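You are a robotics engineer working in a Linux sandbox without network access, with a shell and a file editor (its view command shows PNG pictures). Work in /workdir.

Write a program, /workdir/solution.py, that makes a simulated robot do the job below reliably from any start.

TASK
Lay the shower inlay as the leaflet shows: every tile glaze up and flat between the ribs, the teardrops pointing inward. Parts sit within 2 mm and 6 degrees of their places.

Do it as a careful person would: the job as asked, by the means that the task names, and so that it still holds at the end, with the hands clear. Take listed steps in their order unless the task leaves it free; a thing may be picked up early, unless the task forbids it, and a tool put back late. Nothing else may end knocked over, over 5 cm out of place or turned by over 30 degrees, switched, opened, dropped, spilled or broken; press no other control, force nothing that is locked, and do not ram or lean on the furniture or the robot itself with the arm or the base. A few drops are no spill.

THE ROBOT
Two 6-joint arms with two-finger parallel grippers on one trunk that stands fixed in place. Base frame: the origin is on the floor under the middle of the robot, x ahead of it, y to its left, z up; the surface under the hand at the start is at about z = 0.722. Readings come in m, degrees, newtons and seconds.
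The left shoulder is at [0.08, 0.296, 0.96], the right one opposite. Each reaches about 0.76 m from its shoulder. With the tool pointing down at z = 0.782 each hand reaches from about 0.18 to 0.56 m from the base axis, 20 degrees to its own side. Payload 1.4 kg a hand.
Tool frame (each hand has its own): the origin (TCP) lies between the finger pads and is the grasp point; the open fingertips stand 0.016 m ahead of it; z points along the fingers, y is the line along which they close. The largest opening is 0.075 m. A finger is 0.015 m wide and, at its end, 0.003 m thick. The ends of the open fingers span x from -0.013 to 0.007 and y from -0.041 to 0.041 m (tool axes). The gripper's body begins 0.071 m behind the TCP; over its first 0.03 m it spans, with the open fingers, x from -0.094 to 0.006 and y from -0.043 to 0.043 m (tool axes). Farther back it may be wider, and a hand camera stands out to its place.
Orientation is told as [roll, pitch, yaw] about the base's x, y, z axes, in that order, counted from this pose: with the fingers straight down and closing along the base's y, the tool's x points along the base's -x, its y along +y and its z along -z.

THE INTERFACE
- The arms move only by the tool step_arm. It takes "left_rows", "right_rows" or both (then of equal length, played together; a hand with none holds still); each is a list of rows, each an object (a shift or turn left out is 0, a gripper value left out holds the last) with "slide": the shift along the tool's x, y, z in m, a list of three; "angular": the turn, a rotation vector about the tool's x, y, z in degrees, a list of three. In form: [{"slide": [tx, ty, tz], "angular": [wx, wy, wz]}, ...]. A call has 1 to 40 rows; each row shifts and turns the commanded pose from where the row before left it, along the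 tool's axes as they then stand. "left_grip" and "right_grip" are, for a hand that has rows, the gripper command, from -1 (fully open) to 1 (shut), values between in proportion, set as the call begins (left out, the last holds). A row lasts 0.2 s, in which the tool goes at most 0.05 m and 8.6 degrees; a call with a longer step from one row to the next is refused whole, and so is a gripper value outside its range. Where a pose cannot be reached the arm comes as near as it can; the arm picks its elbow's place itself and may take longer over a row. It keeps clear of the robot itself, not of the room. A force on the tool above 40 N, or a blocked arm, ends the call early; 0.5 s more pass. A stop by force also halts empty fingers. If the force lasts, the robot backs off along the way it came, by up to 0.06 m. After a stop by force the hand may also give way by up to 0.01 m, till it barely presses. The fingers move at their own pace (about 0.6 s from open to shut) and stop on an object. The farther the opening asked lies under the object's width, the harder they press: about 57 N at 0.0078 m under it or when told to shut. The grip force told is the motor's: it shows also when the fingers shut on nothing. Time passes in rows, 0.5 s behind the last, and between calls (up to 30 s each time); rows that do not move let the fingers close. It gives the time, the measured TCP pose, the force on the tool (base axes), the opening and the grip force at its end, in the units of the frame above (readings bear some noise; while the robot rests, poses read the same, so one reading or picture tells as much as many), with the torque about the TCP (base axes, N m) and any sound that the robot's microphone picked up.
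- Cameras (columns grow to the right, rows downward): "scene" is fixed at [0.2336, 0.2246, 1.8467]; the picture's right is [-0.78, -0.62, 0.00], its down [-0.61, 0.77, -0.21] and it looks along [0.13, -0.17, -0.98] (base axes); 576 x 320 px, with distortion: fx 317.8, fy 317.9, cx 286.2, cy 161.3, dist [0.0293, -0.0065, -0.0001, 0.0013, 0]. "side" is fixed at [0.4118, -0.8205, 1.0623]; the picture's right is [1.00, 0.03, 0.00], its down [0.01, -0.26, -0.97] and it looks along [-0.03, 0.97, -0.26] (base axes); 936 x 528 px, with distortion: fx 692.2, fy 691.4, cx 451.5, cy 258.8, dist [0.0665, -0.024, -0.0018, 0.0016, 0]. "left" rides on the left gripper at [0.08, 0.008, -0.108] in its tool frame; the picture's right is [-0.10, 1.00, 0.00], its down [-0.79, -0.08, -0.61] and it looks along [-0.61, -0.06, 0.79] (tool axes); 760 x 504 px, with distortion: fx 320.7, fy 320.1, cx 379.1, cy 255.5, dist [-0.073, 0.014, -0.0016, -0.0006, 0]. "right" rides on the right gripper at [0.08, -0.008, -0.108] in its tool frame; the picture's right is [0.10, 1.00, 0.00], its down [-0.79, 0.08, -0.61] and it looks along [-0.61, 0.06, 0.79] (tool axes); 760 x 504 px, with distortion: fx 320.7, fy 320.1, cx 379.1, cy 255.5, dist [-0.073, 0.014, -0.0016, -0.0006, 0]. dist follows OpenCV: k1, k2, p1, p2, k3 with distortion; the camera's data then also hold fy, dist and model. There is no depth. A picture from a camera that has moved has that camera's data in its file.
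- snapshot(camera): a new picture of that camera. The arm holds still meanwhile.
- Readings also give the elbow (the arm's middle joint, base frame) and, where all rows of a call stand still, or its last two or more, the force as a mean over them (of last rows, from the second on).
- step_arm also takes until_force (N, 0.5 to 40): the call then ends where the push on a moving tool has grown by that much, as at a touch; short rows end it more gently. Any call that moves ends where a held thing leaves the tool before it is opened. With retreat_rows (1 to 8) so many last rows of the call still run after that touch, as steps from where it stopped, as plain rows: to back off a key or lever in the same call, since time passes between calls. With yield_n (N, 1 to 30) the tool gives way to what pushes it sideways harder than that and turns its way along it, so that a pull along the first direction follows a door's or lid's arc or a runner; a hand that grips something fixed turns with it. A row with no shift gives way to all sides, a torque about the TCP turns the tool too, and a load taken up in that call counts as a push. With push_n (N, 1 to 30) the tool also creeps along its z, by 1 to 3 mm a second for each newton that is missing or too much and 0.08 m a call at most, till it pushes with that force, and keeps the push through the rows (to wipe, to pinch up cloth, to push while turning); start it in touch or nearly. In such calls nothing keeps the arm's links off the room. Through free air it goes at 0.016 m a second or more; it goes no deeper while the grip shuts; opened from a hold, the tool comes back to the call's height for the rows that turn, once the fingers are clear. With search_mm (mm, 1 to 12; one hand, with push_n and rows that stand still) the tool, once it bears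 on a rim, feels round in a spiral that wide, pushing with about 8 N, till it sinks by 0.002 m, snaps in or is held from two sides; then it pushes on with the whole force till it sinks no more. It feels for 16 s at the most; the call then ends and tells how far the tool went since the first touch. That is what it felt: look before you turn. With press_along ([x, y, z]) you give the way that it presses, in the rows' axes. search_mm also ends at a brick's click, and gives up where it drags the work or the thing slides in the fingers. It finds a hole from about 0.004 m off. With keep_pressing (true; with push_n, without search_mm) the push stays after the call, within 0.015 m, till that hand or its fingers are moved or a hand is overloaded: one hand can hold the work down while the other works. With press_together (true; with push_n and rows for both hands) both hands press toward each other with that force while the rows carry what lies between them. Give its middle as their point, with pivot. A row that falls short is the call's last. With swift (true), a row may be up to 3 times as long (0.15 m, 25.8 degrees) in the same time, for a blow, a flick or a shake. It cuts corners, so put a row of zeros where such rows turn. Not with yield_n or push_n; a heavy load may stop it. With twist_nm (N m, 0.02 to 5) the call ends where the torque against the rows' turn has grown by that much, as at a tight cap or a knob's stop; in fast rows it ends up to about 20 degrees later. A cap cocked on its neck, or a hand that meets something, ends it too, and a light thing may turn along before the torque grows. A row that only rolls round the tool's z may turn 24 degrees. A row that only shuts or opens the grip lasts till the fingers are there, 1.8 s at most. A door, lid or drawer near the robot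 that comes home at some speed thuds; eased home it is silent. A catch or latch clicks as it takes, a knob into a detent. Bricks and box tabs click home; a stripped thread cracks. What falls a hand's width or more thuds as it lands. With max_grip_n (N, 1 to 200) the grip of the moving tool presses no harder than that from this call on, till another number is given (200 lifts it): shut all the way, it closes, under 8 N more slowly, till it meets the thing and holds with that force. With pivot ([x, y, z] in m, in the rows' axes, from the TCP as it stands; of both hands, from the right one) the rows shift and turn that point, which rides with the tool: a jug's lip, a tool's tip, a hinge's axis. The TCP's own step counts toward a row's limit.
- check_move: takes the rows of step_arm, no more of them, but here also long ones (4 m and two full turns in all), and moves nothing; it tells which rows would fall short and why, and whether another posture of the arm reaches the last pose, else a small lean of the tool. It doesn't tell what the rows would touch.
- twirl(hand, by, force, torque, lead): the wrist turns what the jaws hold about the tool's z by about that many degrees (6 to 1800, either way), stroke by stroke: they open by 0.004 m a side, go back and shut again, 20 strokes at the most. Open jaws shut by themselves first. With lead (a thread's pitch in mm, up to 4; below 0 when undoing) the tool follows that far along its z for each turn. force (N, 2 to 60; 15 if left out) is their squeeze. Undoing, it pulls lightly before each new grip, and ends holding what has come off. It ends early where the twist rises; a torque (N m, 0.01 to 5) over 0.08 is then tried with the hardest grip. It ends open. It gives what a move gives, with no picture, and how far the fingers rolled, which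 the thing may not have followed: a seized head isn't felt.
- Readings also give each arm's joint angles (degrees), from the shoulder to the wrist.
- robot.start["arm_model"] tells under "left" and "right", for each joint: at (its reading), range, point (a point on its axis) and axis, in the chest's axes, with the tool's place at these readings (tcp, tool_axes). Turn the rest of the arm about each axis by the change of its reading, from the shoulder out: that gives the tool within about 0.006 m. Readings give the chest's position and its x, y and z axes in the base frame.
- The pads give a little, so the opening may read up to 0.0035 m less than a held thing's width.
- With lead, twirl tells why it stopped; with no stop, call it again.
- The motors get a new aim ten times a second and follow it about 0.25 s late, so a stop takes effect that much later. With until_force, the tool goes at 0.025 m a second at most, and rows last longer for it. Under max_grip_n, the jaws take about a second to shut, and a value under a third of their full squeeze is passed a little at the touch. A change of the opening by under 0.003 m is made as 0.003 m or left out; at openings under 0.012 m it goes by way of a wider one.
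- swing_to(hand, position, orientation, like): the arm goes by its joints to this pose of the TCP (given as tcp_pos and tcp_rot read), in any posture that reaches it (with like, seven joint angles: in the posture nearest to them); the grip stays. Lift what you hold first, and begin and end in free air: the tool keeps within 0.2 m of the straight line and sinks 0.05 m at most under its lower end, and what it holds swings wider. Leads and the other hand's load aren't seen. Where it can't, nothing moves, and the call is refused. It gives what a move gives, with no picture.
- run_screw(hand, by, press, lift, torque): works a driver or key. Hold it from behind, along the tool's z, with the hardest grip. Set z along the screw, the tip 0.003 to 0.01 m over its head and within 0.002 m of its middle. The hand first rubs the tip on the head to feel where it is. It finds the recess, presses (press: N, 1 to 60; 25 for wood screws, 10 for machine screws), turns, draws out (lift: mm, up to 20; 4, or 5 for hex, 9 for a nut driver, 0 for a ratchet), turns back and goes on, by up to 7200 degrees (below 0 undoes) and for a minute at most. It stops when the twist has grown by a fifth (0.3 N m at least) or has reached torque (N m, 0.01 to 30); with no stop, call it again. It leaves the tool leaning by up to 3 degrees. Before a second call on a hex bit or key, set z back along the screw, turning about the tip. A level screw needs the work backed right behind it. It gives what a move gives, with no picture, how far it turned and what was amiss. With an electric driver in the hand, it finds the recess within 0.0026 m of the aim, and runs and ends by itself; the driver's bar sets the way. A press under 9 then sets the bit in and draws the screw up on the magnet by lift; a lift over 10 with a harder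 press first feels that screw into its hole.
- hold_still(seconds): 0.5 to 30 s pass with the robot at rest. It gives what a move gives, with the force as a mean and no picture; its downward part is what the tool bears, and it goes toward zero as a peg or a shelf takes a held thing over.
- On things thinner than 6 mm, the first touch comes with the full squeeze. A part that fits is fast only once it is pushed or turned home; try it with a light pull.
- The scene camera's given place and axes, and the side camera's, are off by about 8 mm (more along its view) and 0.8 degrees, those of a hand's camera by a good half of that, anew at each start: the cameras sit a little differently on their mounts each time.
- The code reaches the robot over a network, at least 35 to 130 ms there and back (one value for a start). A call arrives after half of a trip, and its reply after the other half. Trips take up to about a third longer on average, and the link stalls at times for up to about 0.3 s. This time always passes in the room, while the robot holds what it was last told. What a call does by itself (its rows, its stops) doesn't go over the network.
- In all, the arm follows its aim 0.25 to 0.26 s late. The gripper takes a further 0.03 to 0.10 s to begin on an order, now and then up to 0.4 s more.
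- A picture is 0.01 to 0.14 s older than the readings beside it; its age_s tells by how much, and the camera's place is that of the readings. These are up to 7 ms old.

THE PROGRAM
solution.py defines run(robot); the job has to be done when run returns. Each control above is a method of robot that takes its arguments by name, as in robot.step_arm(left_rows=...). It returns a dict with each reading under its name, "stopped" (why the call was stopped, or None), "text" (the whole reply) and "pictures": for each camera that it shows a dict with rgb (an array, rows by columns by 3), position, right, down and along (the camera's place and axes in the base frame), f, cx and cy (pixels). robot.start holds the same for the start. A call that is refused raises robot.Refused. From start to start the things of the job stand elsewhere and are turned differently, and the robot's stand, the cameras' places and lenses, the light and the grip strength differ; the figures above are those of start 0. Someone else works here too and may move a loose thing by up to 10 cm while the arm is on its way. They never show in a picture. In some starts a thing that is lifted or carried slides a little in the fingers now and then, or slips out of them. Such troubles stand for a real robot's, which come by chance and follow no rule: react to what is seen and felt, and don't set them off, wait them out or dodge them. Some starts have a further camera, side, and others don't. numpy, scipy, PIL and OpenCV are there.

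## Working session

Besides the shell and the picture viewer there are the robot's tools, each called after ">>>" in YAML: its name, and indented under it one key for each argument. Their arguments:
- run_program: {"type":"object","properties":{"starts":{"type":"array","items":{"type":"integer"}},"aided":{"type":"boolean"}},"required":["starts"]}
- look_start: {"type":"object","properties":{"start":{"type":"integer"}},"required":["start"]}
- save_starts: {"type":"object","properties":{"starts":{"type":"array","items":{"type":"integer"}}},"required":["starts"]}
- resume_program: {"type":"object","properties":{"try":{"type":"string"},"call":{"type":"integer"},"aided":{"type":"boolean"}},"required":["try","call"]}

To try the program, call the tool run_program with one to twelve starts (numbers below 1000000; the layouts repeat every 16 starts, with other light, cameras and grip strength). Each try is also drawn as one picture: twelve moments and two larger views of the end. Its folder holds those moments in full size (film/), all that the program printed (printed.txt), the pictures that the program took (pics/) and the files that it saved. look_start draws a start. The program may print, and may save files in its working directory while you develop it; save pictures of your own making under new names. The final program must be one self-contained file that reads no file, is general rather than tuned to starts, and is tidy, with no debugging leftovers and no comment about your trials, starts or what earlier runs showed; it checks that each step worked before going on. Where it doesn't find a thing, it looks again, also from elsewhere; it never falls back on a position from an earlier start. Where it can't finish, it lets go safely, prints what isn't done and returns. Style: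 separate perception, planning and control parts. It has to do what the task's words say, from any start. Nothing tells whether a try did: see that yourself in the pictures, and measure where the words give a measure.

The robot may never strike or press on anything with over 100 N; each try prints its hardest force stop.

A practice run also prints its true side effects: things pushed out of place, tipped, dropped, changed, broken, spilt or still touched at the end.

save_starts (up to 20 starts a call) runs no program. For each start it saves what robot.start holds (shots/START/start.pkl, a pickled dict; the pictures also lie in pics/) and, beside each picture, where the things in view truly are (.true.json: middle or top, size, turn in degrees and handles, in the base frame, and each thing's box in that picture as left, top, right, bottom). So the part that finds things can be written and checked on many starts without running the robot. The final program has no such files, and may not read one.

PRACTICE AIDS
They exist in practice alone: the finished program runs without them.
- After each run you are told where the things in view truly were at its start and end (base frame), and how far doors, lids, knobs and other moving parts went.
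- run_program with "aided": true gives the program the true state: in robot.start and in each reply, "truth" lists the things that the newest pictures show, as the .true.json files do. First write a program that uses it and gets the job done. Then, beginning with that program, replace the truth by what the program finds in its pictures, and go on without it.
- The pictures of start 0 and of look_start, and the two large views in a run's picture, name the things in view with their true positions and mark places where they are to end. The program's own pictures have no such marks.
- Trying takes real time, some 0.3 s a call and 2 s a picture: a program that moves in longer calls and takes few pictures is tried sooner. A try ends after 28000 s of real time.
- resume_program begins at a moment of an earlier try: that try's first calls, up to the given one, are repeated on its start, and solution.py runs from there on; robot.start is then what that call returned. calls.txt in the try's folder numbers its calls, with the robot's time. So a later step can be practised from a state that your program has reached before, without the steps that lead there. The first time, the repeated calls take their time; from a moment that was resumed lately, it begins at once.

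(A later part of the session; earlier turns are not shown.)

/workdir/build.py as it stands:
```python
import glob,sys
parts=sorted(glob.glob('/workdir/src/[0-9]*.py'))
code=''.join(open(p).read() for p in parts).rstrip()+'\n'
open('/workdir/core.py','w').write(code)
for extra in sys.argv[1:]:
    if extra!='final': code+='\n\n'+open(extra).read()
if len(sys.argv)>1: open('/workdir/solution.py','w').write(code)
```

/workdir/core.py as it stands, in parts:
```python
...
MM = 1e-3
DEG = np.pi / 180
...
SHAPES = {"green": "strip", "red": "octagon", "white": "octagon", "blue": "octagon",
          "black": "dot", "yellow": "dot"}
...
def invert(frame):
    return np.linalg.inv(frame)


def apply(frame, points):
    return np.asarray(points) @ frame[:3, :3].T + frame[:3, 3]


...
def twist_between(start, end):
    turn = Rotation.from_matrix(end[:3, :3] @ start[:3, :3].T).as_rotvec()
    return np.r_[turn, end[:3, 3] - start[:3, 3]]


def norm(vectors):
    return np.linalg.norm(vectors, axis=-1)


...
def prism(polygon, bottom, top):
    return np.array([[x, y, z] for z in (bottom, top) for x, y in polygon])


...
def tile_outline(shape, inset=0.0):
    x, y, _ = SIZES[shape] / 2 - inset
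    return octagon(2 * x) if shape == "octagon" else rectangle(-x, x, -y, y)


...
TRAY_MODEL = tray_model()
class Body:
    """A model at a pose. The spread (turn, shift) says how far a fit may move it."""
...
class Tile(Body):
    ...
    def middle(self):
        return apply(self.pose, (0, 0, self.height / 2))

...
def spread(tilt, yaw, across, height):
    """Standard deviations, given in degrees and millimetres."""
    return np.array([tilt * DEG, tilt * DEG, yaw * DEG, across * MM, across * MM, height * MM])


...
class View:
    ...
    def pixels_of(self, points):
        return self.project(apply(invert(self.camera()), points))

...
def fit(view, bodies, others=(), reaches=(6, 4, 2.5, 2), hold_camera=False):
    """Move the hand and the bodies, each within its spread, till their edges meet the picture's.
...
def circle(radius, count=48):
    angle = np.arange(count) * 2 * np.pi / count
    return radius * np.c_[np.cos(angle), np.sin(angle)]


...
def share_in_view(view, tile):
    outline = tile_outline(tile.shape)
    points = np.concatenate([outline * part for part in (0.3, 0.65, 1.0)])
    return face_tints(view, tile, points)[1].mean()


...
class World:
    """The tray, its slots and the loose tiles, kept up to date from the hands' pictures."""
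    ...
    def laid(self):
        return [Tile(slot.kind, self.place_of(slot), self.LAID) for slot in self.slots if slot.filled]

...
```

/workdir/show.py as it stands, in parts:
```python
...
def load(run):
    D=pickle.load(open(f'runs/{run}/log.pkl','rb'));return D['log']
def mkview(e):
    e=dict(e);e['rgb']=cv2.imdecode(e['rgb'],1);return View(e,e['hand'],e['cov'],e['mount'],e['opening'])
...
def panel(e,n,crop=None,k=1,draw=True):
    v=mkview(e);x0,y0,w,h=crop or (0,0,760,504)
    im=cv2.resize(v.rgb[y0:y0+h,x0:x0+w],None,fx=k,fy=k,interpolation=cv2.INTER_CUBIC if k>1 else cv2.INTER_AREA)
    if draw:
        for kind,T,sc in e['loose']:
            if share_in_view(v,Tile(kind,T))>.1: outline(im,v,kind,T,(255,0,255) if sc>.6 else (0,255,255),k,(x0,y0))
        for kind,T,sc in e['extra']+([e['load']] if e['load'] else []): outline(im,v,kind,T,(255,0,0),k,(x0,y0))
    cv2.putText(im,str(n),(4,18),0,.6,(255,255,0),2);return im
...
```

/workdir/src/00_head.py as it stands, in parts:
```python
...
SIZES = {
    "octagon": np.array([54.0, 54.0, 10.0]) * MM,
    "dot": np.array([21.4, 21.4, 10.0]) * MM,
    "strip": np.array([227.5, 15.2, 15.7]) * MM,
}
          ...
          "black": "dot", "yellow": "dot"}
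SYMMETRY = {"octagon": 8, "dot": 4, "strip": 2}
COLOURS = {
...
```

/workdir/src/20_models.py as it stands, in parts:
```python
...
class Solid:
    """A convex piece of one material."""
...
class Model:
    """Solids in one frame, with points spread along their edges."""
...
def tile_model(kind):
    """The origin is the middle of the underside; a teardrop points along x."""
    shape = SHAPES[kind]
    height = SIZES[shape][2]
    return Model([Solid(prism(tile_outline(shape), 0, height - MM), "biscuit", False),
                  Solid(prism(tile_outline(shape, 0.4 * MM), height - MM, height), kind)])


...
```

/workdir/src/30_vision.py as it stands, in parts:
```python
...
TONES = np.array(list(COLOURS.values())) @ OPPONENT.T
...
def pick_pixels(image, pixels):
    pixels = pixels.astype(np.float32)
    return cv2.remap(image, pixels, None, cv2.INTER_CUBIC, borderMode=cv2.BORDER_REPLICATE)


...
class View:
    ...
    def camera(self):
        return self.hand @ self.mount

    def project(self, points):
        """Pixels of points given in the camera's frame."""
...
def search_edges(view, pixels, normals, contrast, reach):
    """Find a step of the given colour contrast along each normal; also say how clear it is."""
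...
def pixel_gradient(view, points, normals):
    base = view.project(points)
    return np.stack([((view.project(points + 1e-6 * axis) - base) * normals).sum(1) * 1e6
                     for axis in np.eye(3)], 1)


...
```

```bash
cd /workdir && grep -n -B2 -A3 "left the tool" runs/008_start0/log.txt | cut -c1-260; cat runs/008_start0/printed.txt | head -20; grep " load " runs/008_start0/log.txt | awk '{print $1,$2}' | wc -l; python - <<'E'
from show import *
L=load('008_start0')
prev=None
for n,e in enumerate(L):
    if e['load']:
        g=invert(e['hand'])@e['load'][1];d=twist_between(e['grip0'],g)*U
        if prev is None: print(n,e['load'][0],'first',d)
        elif norm(d[3:])>.9: print('      ',n,d)
    prev=e['load']
E
```

```text
47-  #18 l sure11 d[ 0.09  0.19 -0.14 -1.47 -0.04 -0.57] z8.0
48-  took 0.0136 36.4
49:  !! play left stopped in row 6 (left hand): the held thing left the tool; the commanded pose is now the measured one t: 120.7 | left_tcp_pos: [0.5592, 0.0608, 0.8061] | left_tcp_rot: [8.3, -14.0, -72.4] | left_force: [3.2, -0.9, 0.8] | left_torque: [0.03, 
50-TROUBLE the left hand did not get there
51-  #19 l sure11 d[-0.    0.3  -0.02 -0.82  0.46 -0.55] z125.4 loose 20
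52-PLAN green tile at (94, 0) mm in the tray left cost 1.83 from [0.57 0.03] grasp [-0. 10.  8.] 0.028200000000000003 t 123.4 1.0
--
165-  #78 l sure11 d[-0.13  0.16 -0.09 -0.62 -0.24 -0.16] z5.5
166-  took 0.0533 21.6
167:  !! play left stopped in row 7 (left hand): the held thing left the tool; the commanded pose is now the measured one t: 275.5 | left_tcp_pos: [0.3947, 0.4095, 0.7865] | left_tcp_rot: [1.9, 2.0, -0.9] | left_force: [-2.0, -0.3, 0.8] | left_torque: [-0.01, 
168-TROUBLE the left hand did not get there
169-  #79 l sure11 d[-0.17  0.09 -0.09  1.24  1.01 -0.15] z140.5 loose 16
170-PLAN white tile at (-57, 28) mm in the tray left cost 0.39 from [0.38 0.43] grasp [-0. -0.  0.] 0.067 t 278.6 0.7
--
306-  #153 r sure11 d[ 0.05  0.04 -0.1  -0.2  -0.41 -0.14] z5.4
307-  took 0.053 21.4
308:  !! play right stopped in row 13 (right hand): the held thing left the tool; the commanded pose is now the measured one t: 470.3 | left_tcp_pos: [0.3371, 0.438, 0.918] | left_tcp_rot: [2.4, 1.6, 18.0] | left_force: [-0.1, 0.0, -0.1] | left_torque: [0.03, 
309-TROUBLE the right hand did not get there
310-  #154 r sure11 d[ 0.06  0.1  -0.22  0.66 -0.79 -0.13] z145.2 loose 10
311-PLAN blue tile at (-57, -86) mm in the tray left cost 0.46 from [0.3  0.32] grasp [-0. -0.  0.] 0.067 t 422.6 0.5
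165
26 green first [ 0.47  0.09 -0.43  0.17  0.    0.03]
41 green first [-3.07 -0.67  0.44 -1.15  0.86 -1.18]
55 red first [ 0.24 -0.08  0.04  0.03  0.03  0.67]
68 red first [-0.2  -1.03 -0.11  0.91 -0.02 -1.45]
83 white first [ 0.11  0.63 -0.06 -0.54  0.06  0.93]
91 white first [-0.27 -0.17  0.05 -0.16  0.06  0.24]
       92 [-0.17  2.02 -0.07 -2.11  0.41  2.94]
       93 [ 0.7  -1.34  0.09  1.62 -0.32 -2.05]
       94 [-0.75 -0.55 -0.31  0.56 -0.17 -0.97]
100 white first [-0.1   1.2   0.04 -1.24  0.05  0.68]
111 white first [ 0.61 -0.54 -0.16  0.18 -0.04  0.53]
       113 [ 1.84  2.46  0.26 -2.74 -0.08  3.43]
       114 [-1.97 -1.17 -0.23  1.87  0.23 -2.13]
       115 [ 0.1  -0.83  0.05  0.55 -0.07 -0.79]
       116 [ 2.14  3.   -0.01 -2.78  0.    3.42]
       117 [-1.56 -1.85 -0.06  2.27  0.16 -2.61]
       118 [-0.12 -0.78  0.12  0.58 -0.11 -0.83]
128 white first [-0.11  0.39  0.29 -0.19  0.07  1.24]
138 white first [-0.58 -0.76  0.06 -0.72 -0.08 -1.42]
       140 [-1.34  2.04 -0.03 -2.01  0.03  2.51]
       141 [ 1.3  -1.54  0.15  1.61 -0.12 -1.95]
       142 [-1.43  1.77 -0.17 -1.93  0.06  2.4 ]
       143 [ 0.03 -2.08 -0.26  1.78 -0.48 -1.67]
       144 [-0.79  2.97 -0.08 -2.43  0.41  2.63]
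       145 [ 0.53 -2.78 -0.    2.26 -0.47 -2.32]
       146 [ 1.39 -0.07  0.38  0.51  0.43 -1.19]
160 blue first [-0.22 -0.14 -0.17 -0.71  0.09  0.3 ]
168 blue first [ 0.04 -0.49 -0.13 -0.62  0.05  0.51]
       174 [-0.29 -0.71 -0.06  0.6  -0.08 -0.8 ]
       176 [-0.84 -1.04 -0.49  0.88 -0.17 -1.17]
       177 [ 0.77  0.73  0.38 -0.63  0.16  0.85]
186 blue first [ 0.07 -1.   -0.02  0.49 -0.04 -0.99]
       188 [ 0.47 -0.42  0.05  0.65  0.32 -0.95]
200 blue first [-0.21 -0.92  0.09  2.22  0.13  1.2 ]
       202 [ 1.75 -1.41  0.26  0.17  0.74  0.89]
       203 [-1.63  1.31  0.05 -0.15 -0.69 -0.83]
213 yellow first [ 0.34  0.6  -0.15 -0.08  0.   -0.15]
       219 [ 0.47 -3.28 -0.16  0.66 -0.    1.1 ]
       220 [-0.45  3.58  0.26 -0.61  0.   -1.  ]
       221 [ 0.11 -5.17 -0.05  0.46 -0.    1.52]
       222 [-0.18  5.04  0.15 -0.62  0.   -1.3 ]
231 black first [-0.03  0.36 -0.03 -0.52  0.   -0.33]
245 black first [ 0.27 -0.36 -0.1   0.56 -0.    0.35]
256 yellow first [-0.29 -0.43  0.44 -0.86 -0.24 -0.26]
267 black first [ 0.14 -2.31  0.46 -0.56 -0.37 -0.33]
283 black first [-0.15 -1.21  0.05  0.36 -0.    0.26]
```

```bash
cd /workdir && cat > v1.py <<'E'
from show import *
import core
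def state(e):
    W=World();W.tray=Body(TRAY_MODEL,e['tray'])
    for s,f in zip(W.slots,e['filled']): s.filled=f
    return W
def dots(im,res,k,o0,own=None):
    edges,pix,miss,cl=res
    for i in range(len(pix)):
        if own is None or edges.owner[i]==own:
            p=((pix[i]-o0+.5)*k-.5);c=(0,255,0) if abs(miss[i])<.5 and cl[i]>.5 else (255,255,0) if abs(miss[i])<1 else (255,0,0)
            cv2.circle(im,tuple(np.round(p).astype(int)),2,c if cl[i]>.2 else (0,0,255),-1)
if __name__=='__main__':
    L=load('008_start0');ims=[]
    for n in (111,113,116,140,186,219):
        e=L[n];v=mkview(e);W=state(e)
        g=L[{113:111,116:111,140:138,219:213}.get(n,n)];g=invert(g['hand'])@g['load'][1]
        t=Tile(e['load'][0],v.hand@g,np.array([.5*DEG,1.5*DEG,.5*DEG,2*MM,.3*MM,.7*MM]));t.in_hand=True
        res=fit(v,[t],[Body(TRAY_MODEL,e['tray'])]+W.laid(),reaches=(5,3,2,2),hold_camera=True)
        print(n,t.score,t.seen,twist_between(g,invert(v.hand)@t.pose)*U)
        p=v.pixels_of(t.middle()[None])[0].astype(int);crop=(p[0]-80,p[1]-75,160,150)
        im=panel(e,n,crop,3.2,False);dots(im,res,3.2,crop[:2]);ims.append(im)
    cv2.imwrite('tmp/v.png',np.vstack([np.hstack(ims[:3]),np.hstack(ims[3:])])[...,::-1])
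E
python v1.py
```

```text
111 0.8512691940792962 79 [ 0.01  0.   -0.01 -0.01  0.    0.03]
113 0.728582213671294 87 [ 0.07  0.09  0.02  0.03 -0.03 -0.03]
116 0.6693018727835888 89 [ 0.19  0.4  -0.02  0.09 -0.02 -0.06]
140 0.8963168063169168 90 [-0.08  0.1  -0.    0.16  0.11 -0.21]
186 0.963099668120607 89 [-0.01 -0.09 -0.    0.09  0.01 -0.13]
219 0.9937941897454529 15 [-0.03 -0.03  0.05 -0.2  -0.   -0.01]
```

View /workdir/tmp/v.png

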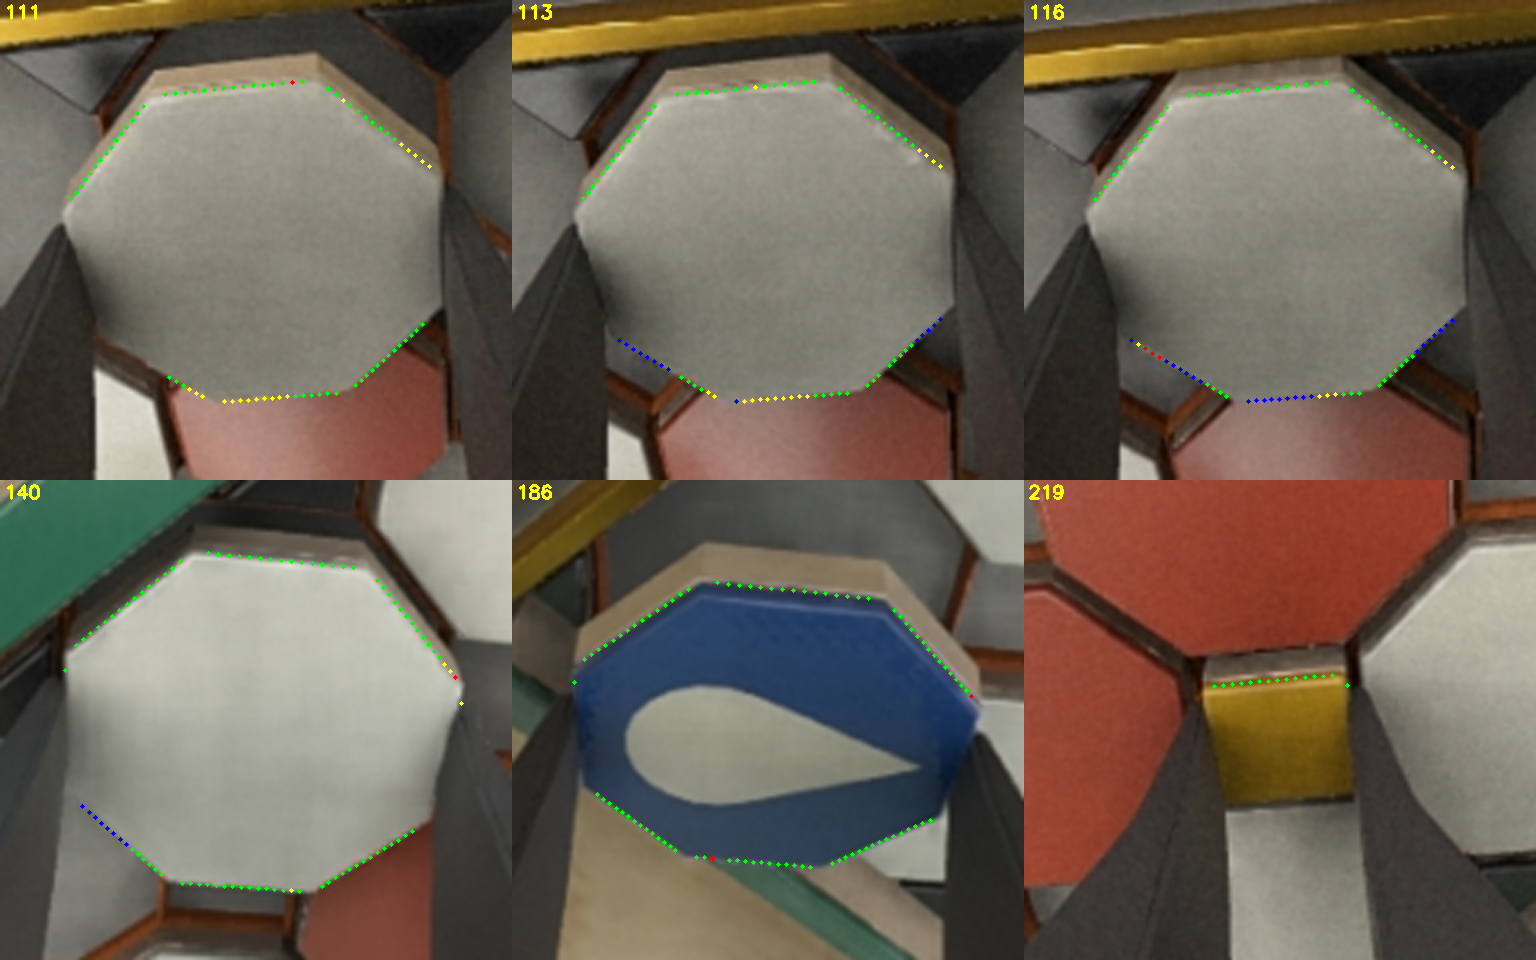

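```bash
cd /workdir && cat > v2.py <<'E'
from v1 import *
# regress edge misses on inset, glaze thickness and blur, per kind
rows={k:[] for k in SHAPES}
for run in ('008_start0','008_start2'):
    L=load(run)
    for n,e in enumerate(L):
        if run.endswith('2') and e['side']=='right': continue
        if n%2: continue
        v=mkview(e);W=state(e)
        tiles=[Tile(k,T,spread(.01,2,3,.01)) for k,T,sc in e['loose'] if sc>.75]
        tiles=[t for t in tiles if share_in_view(v,t)>.8 and norm(v.camera()[:3,3]-t.middle())<.26]
        if not tiles: continue
        tray=Body(TRAY_MODEL,e['tray'])
        res=fit(v,tiles,[tray],reaches=(3,2,2,2),hold_camera=True)
        if res is None: continue
        E,pix,miss,cl=res
        for k,t in enumerate(tiles):
            o=(E.owner==k)&(cl>.5)&(np.abs(miss)<1.5)
            if o.sum()<20: continue
            cam=v.camera();nrm=E.outward[o];P=apply(cam,E.points[o]);g=pixel_gradient(v,E.points[o],nrm)@cam[:3,:3].T
            loc=apply(invert(t.pose),P);low=loc[:,2]<t.height-.5*MM
            tg=E.tangents[o]@cam[:3,:3].T;out=np.cross(tg,[0,0,1]);out*=np.sign((out*(P-t.middle())).sum(1))[:,None]
            found,_=search_edges(v,v.project(E.points[o]),nrm,pick_pixels(v.tones,(v.project(E.points[o])-3.5*nrm)[:,None])[:,0]-TONES[E.outside[o]],2)
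            m=((found-v.project(E.points[o]))*nrm).sum(1)
            A=np.c_[(g*out).sum(1)*MM,-g[:,2]*MM*low,np.ones(o.sum())]
            N=np.c_[g[:,0],g[:,1],np.cross(P-t.middle(),g)[:,2]]
            ok=np.abs(m)<1.8;A,N,m=A[ok],N[ok],m[ok]
            Q=np.eye(len(m))-N@np.linalg.pinv(N)
            rows[t.kind].append(np.c_[Q@A,Q@m])
for k,r in rows.items():
    if r:
        R=np.concatenate(r);x=np.linalg.lstsq(R[:,:3],R[:,3],rcond=None)[0];y=np.linalg.lstsq(R[:,:2],R[:,3],rcond=None)[0]
        print(k,len(r),'outset,thick,blur',x,'rms',(R[:,3]-R[:,:3]@x).std().round(2),'| no blur',y,(R[:,3]-R[:,:2]@y).std().round(2),'raw',np.sqrt((R[:,3]**2).mean()).round(2))
E
python v2.py
```

```text
green 2 outset,thick,blur [-0.06  8.12 -0.71] rms 0.22 | no blur [-0.47  5.57] 0.26 raw 0.82
red 7 outset,thick,blur [ 0.1   0.59 -0.17] rms 0.28 | no blur [0.02 0.53] 0.28 raw 0.34
white 34 outset,thick,blur [-0.11 -1.45  0.55] rms 0.28 | no blur [ 0.14 -1.08] 0.29 raw 0.41
blue 36 outset,thick,blur [-0.17  0.54  0.28] rms 0.35 | no blur [-0.04  0.7 ] 0.35 raw 0.42
black 22 outset,thick,blur [-0.32  0.87  0.17] rms 0.18 | no blur [-0.25  0.94] 0.18 raw 0.37
yellow 21 outset,thick,blur [-0.18 -0.55  0.09] rms 0.37 | no blur [-0.15 -0.5 ] 0.37 raw 0.61
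```

```bash
cd /workdir && grep took runs/008_start0/log.txt | awk '{printf "%s/%s ",$2,$3}'; cat > v3.py <<'E'
from v1 import *
out=[]
for run in ('008_start0','008_start2'):
    L=load(run)
    for n,e in enumerate(L):
        v=mkview(e)
        for k,T,sc in e['loose']:
            if k=='green':
                t=Tile(k,T);s=share_in_view(v,t)
                if s>.25:
                    c=apply(invert(T),v.camera()[:3,3])
                    if norm(c)<.3: out.append((run,n,round(sc,2),round(s,2),c/MM))
for o in out[:60]: print(*o)
E
python v3.py
```

```text
0.0136/36.4 0.0136/45.9 0.0136/35.6 0.0533/22.4 0.053/21.4 0.0533/21.6 0.0533/22.5 0.0533/21.8 0.0533/20.7 0.0533/21.8 0.0533/21.8 0.0533/21.8 0.053/21.4 0.0533/21.5 0.0533/22.2 0.053/21.8 0.053/21.5 0.0201/16.3 0.0198/16.6 0.0201/15.8 0.0201/16.9 0.0198/17.3 0.0195/16.9 008_start0 14 0.81 1.0 [-162.7    -0.3   161.54]
008_start0 15 0.68 0.67 [-162.3    -3.    126.23]
008_start0 16 0.64 0.67 [-158.41   -0.09  116.22]
008_start0 17 0.89 0.67 [-160.31   -1.8   112.33]
008_start0 18 0.61 0.67 [-161.08   -0.14  114.32]
008_start0 19 1.0 0.58 [-118.44  -87.62  252.35]
008_start0 20 0.85 0.83 [-168.66   -1.54  172.56]
008_start0 21 0.66 0.67 [-167.23   -1.82  137.77]
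008_start0 22 0.82 0.5 [-166.83   -2.55  122.62]
008_start0 23 0.87 0.5 [-167.69   -2.39  121.62]
008_start0 24 0.86 0.5 [-166.08   -0.92  125.19]
008_start0 25 0.88 0.5 [-167.76   -3.03  121.59]
008_start0 38 0.94 0.67 [134.02 -31.47 181.38]
008_start0 39 0.87 0.5 [131.79 -31.2  149.04]
008_start0 40 0.78 0.5 [132.13 -31.61 135.39]
008_start2 14 0.0 0.67 [-171.23   49.24  149.06]
008_start2 24 1.0 0.33 [ 34.44 261.74 132.44]
008_start2 25 1.0 0.33 [ 36.3  262.12 122.09]
008_start2 26 0.11 0.33 [-179.84  125.45  158.04]
008_start2 30 0.03 0.33 [-185.39  125.01  180.84]
008_start2 32 1.0 0.33 [-42.87 259.74 130.87]
008_start2 33 0.99 0.33 [-41.31 259.71 122.5 ]
008_start2 47 1.0 0.67 [-54.85 102.44 167.02]
008_start2 47 0.01 0.5 [ -0.95 121.08 167.02]
008_start2 48 1.0 0.67 [-59.06  99.71 132.39]
008_start2 48 0.02 0.42 [ -5.02 117.87 132.39]
008_start2 49 1.0 0.67 [-58.4   97.7  121.86]
008_start2 49 0.03 0.33 [ -4.4  115.78 121.86]
008_start2 59 1.0 0.33 [-128.5   145.05  159.6 ]
008_start2 59 0.02 0.5 [-74.27 163.46 159.6 ]
008_start2 60 1.0 0.33 [-128.93  143.92  147.88]
008_start2 60 0.02 0.5 [-74.71 162.33 147.88]
008_start2 61 1.0 0.33 [-129.22  145.21  140.27]
008_start2 61 0.01 0.5 [-74.99 163.63 140.27]
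008_start2 62 1.0 0.33 [-129.84  145.57  138.23]
008_start2 62 0.01 0.5 [-75.62 163.99 138.23]
008_start2 63 1.0 0.33 [-129.89  145.19  139.71]
008_start2 63 0.01 0.5 [-75.66 163.61 139.71]
008_start2 64 1.0 0.33 [-128.65  144.07  142.68]
008_start2 64 0.01 0.5 [-74.43 162.49 142.68]
008_start2 65 1.0 0.33 [-128.8   145.15  141.33]
008_start2 65 0.02 0.5 [-74.58 163.57 141.33]
008_start2 66 1.0 0.33 [-128.68  146.84  138.92]
008_start2 66 0.01 0.5 [-74.44 165.26 138.92]
008_start2 67 1.0 0.33 [-128.3   144.32  142.72]
008_start2 67 0.01 0.5 [-74.08 162.73 142.72]
008_start2 68 1.0 0.33 [-128.84  144.11  140.2 ]
008_start2 68 0.02 0.5 [-74.62 162.53 140.2 ]
008_start2 69 1.0 0.5 [-128.71  145.3   184.02]
008_start2 69 0.01 0.5 [-74.49 163.71 184.02]
008_start2 92 1.0 0.33 [-165.68  162.06  157.28]
008_start2 92 0.03 0.5 [-111.37  180.65  157.28]
008_start2 93 1.0 0.33 [-167.76  162.47  145.58]
008_start2 93 0.02 0.5 [-113.45  181.07  145.58]
008_start2 94 1.0 0.33 [-167.59  162.98  139.32]
008_start2 94 0.01 0.5 [-113.28  181.58  139.32]
008_start2 95 1.0 0.33 [-167.59  163.14  139.18]
008_start2 95 0.01 0.5 [-113.28  181.74  139.18]
008_start2 96 1.0 0.33 [-167.18  163.25  139.29]
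008_start2 96 0.01 0.5 [-112.87  181.85  139.29]
```

```bash
cd /workdir && cat > v4.py <<'E'
from v1 import *
ims=[]
for run,n,end in (('008_start0',14,-1),('008_start0',18,-1),('008_start0',40,1),('008_start0',19,-1),('008_start2',48,-1),('008_start2',62,-1),('008_start2',25,1),('008_start0',20,1)):
    L=load(run);e=L[n];v=mkview(e)
    c=[(sc,T) for k,T,sc in e['loose'] if k=='green' and norm(apply(invert(T),v.camera()[:3,3]))<.31];T=max(c,key=lambda c:c[0])[1]
    p=v.pixels_of(apply(T,[[end*.108,0,.008]]))[0].astype(int);p=np.clip(p,40,[720,464]);crop=(p[0]-38,p[1]-38,76,76)
    im=panel(e,n,crop,5,False);ims.append(im.copy())
    B=apply(T,prism(tile_outline('strip'),0,.0157))
    for a,b in [(i,(i+1)%4) for i in range(4)]+[(4+i,4+(i+1)%4) for i in range(4)]+[(i,i+4) for i in range(4)]:
        q=v.pixels_of(np.linspace(B[a],B[b],30));cv2.polylines(im,[np.round(((q-crop[:2]+.5)*5-.5)*16).astype(np.int32)],False,(255,0,0),1,cv2.LINE_AA,4)
    ims.append(im)
cv2.imwrite('tmp/v.png',np.vstack([np.hstack(ims[i:i+4]) for i in range(0,16,4)])[...,::-1])
E
python v4.py
```

```text
(no output)
```

View /workdir/tmp/v.png

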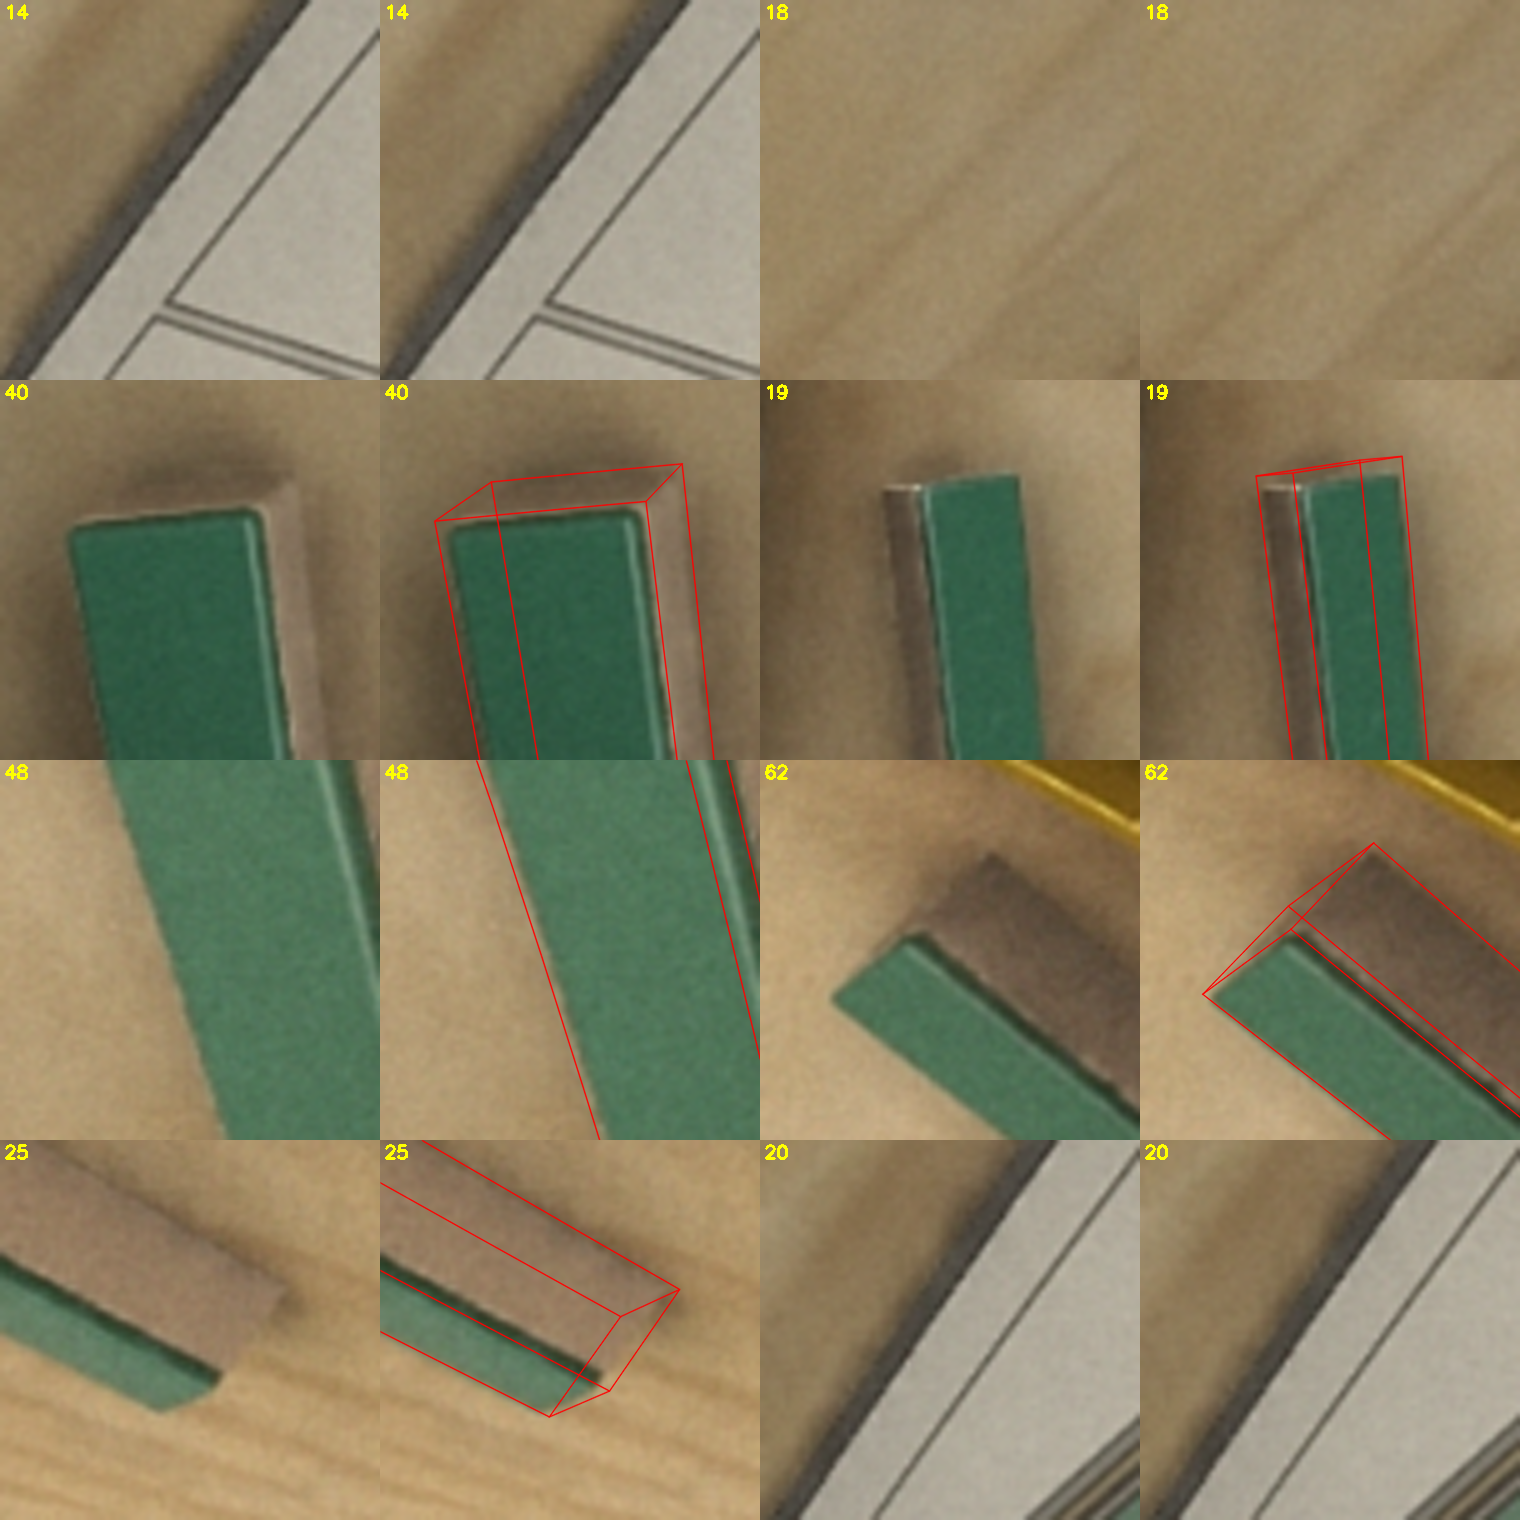

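```bash
cd /workdir && cp -r src tmp/src_old && python - <<'E'
import re
def sub(path,a,b,cnt=1):
    s=open(path).read();assert a in s,(path,a);open(path,'w').write(s.replace(a,b,cnt))
sub('src/00_head.py','"dot": np.array([21.4, 21.4, 10.0]) * MM,','"dot": np.array([20.8, 20.8, 10.0]) * MM,')
sub('src/00_head.py','[227.5, 15.2, 15.7]','[227.5, 15.0, 15.7]')
sub('src/00_head.py','SYMMETRY =','''# How far down a tile's side its glaze stands out from the body.
GLAZE_BAND = {"green": 1.7 * MM, "red": 1.55 * MM, "white": 0.2 * MM, "blue": 1.7 * MM,
              "black": 1.9 * MM, "yellow": 0.6 * MM}
SYMMETRY =''')
sub('src/20_models.py','''    height = SIZES[shape][2]
    return Model([Solid(prism(tile_outline(shape), 0, height - MM), "biscuit", False),
                  Solid(prism(tile_outline(shape, 0.4 * MM), height - MM, height), kind)])''','''    top = SIZES[shape][2]
    seam = top - GLAZE_BAND[kind]
    return Model([Solid(prism(tile_outline(shape), 0, seam), "biscuit", False),
                  Solid(prism(tile_outline(shape, 0.35 * MM), seam, top), kind)])''')
E
python build.py && python v2.py && python - <<'E'
import sys;sys.path.insert(0,'/workdir')
from v1 import *
# leaflet geometry: look at it from the side
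import shutil
shutil.copy('start0/pics/000_side.png','tmp/v.png')
E
```

```text
green 2 outset,thick,blur [-0.01  6.83 -0.71] rms 0.22 | no blur [-0.41  4.26] 0.27 raw 0.74
red 7 outset,thick,blur [ 0.03  0.08 -0.15] rms 0.29 | no blur [-0.04  0.02] 0.29 raw 0.3
white 34 outset,thick,blur [ 0.08  0.   -0.05] rms 0.3 | no blur [0.05 0.  ] 0.3 raw 0.31
blue 36 outset,thick,blur [-0.26  0.03  0.32] rms 0.32 | no blur [-0.11  0.21] 0.32 raw 0.35
black 22 outset,thick,blur [-0.12  0.02  0.22] rms 0.2 | no blur [-0.02  0.12] 0.2 raw 0.2
yellow 21 outset,thick,blur [ 0.1   0.04 -0.01] rms 0.37 | no blur [0.1  0.03] 0.37 raw 0.43
```

View /workdir/start0/pics/000_side.png

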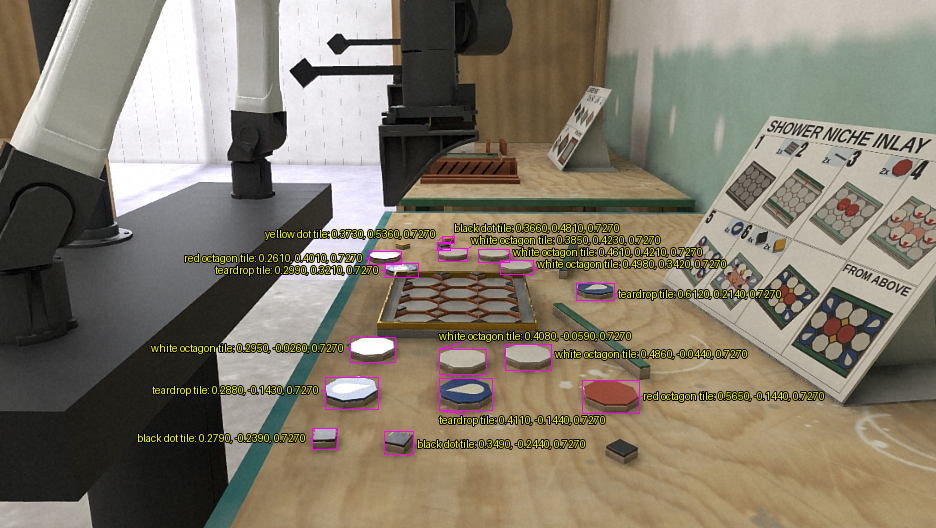

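```bash
cd /workdir && grep -n "GLAZE_BAND\|20.8\|227.5" src/*.py && ls tmp/src_old && python build.py && python -c "import core; print('ok')"
```

```text
src/00_head.py:33:    "dot": np.array([20.8, 20.8, 10.0]) * MM,
src/00_head.py:34:    "strip": np.array([227.5, 15.0, 15.7]) * MM,
src/00_head.py:39:GLAZE_BAND = {"green": 1.7 * MM, "red": 1.55 * MM, "white": 0.2 * MM, "blue": 1.7 * MM,
src/20_models.py:53:    seam = top - GLAZE_BAND[kind]
00_head.py
10_geometry.py
20_models.py
30_vision.py
40_detect.py
45_world.py
50_kinematics.py
60_paths.py
65_plans.py
70_hand.py
80_skills.py
ok
```

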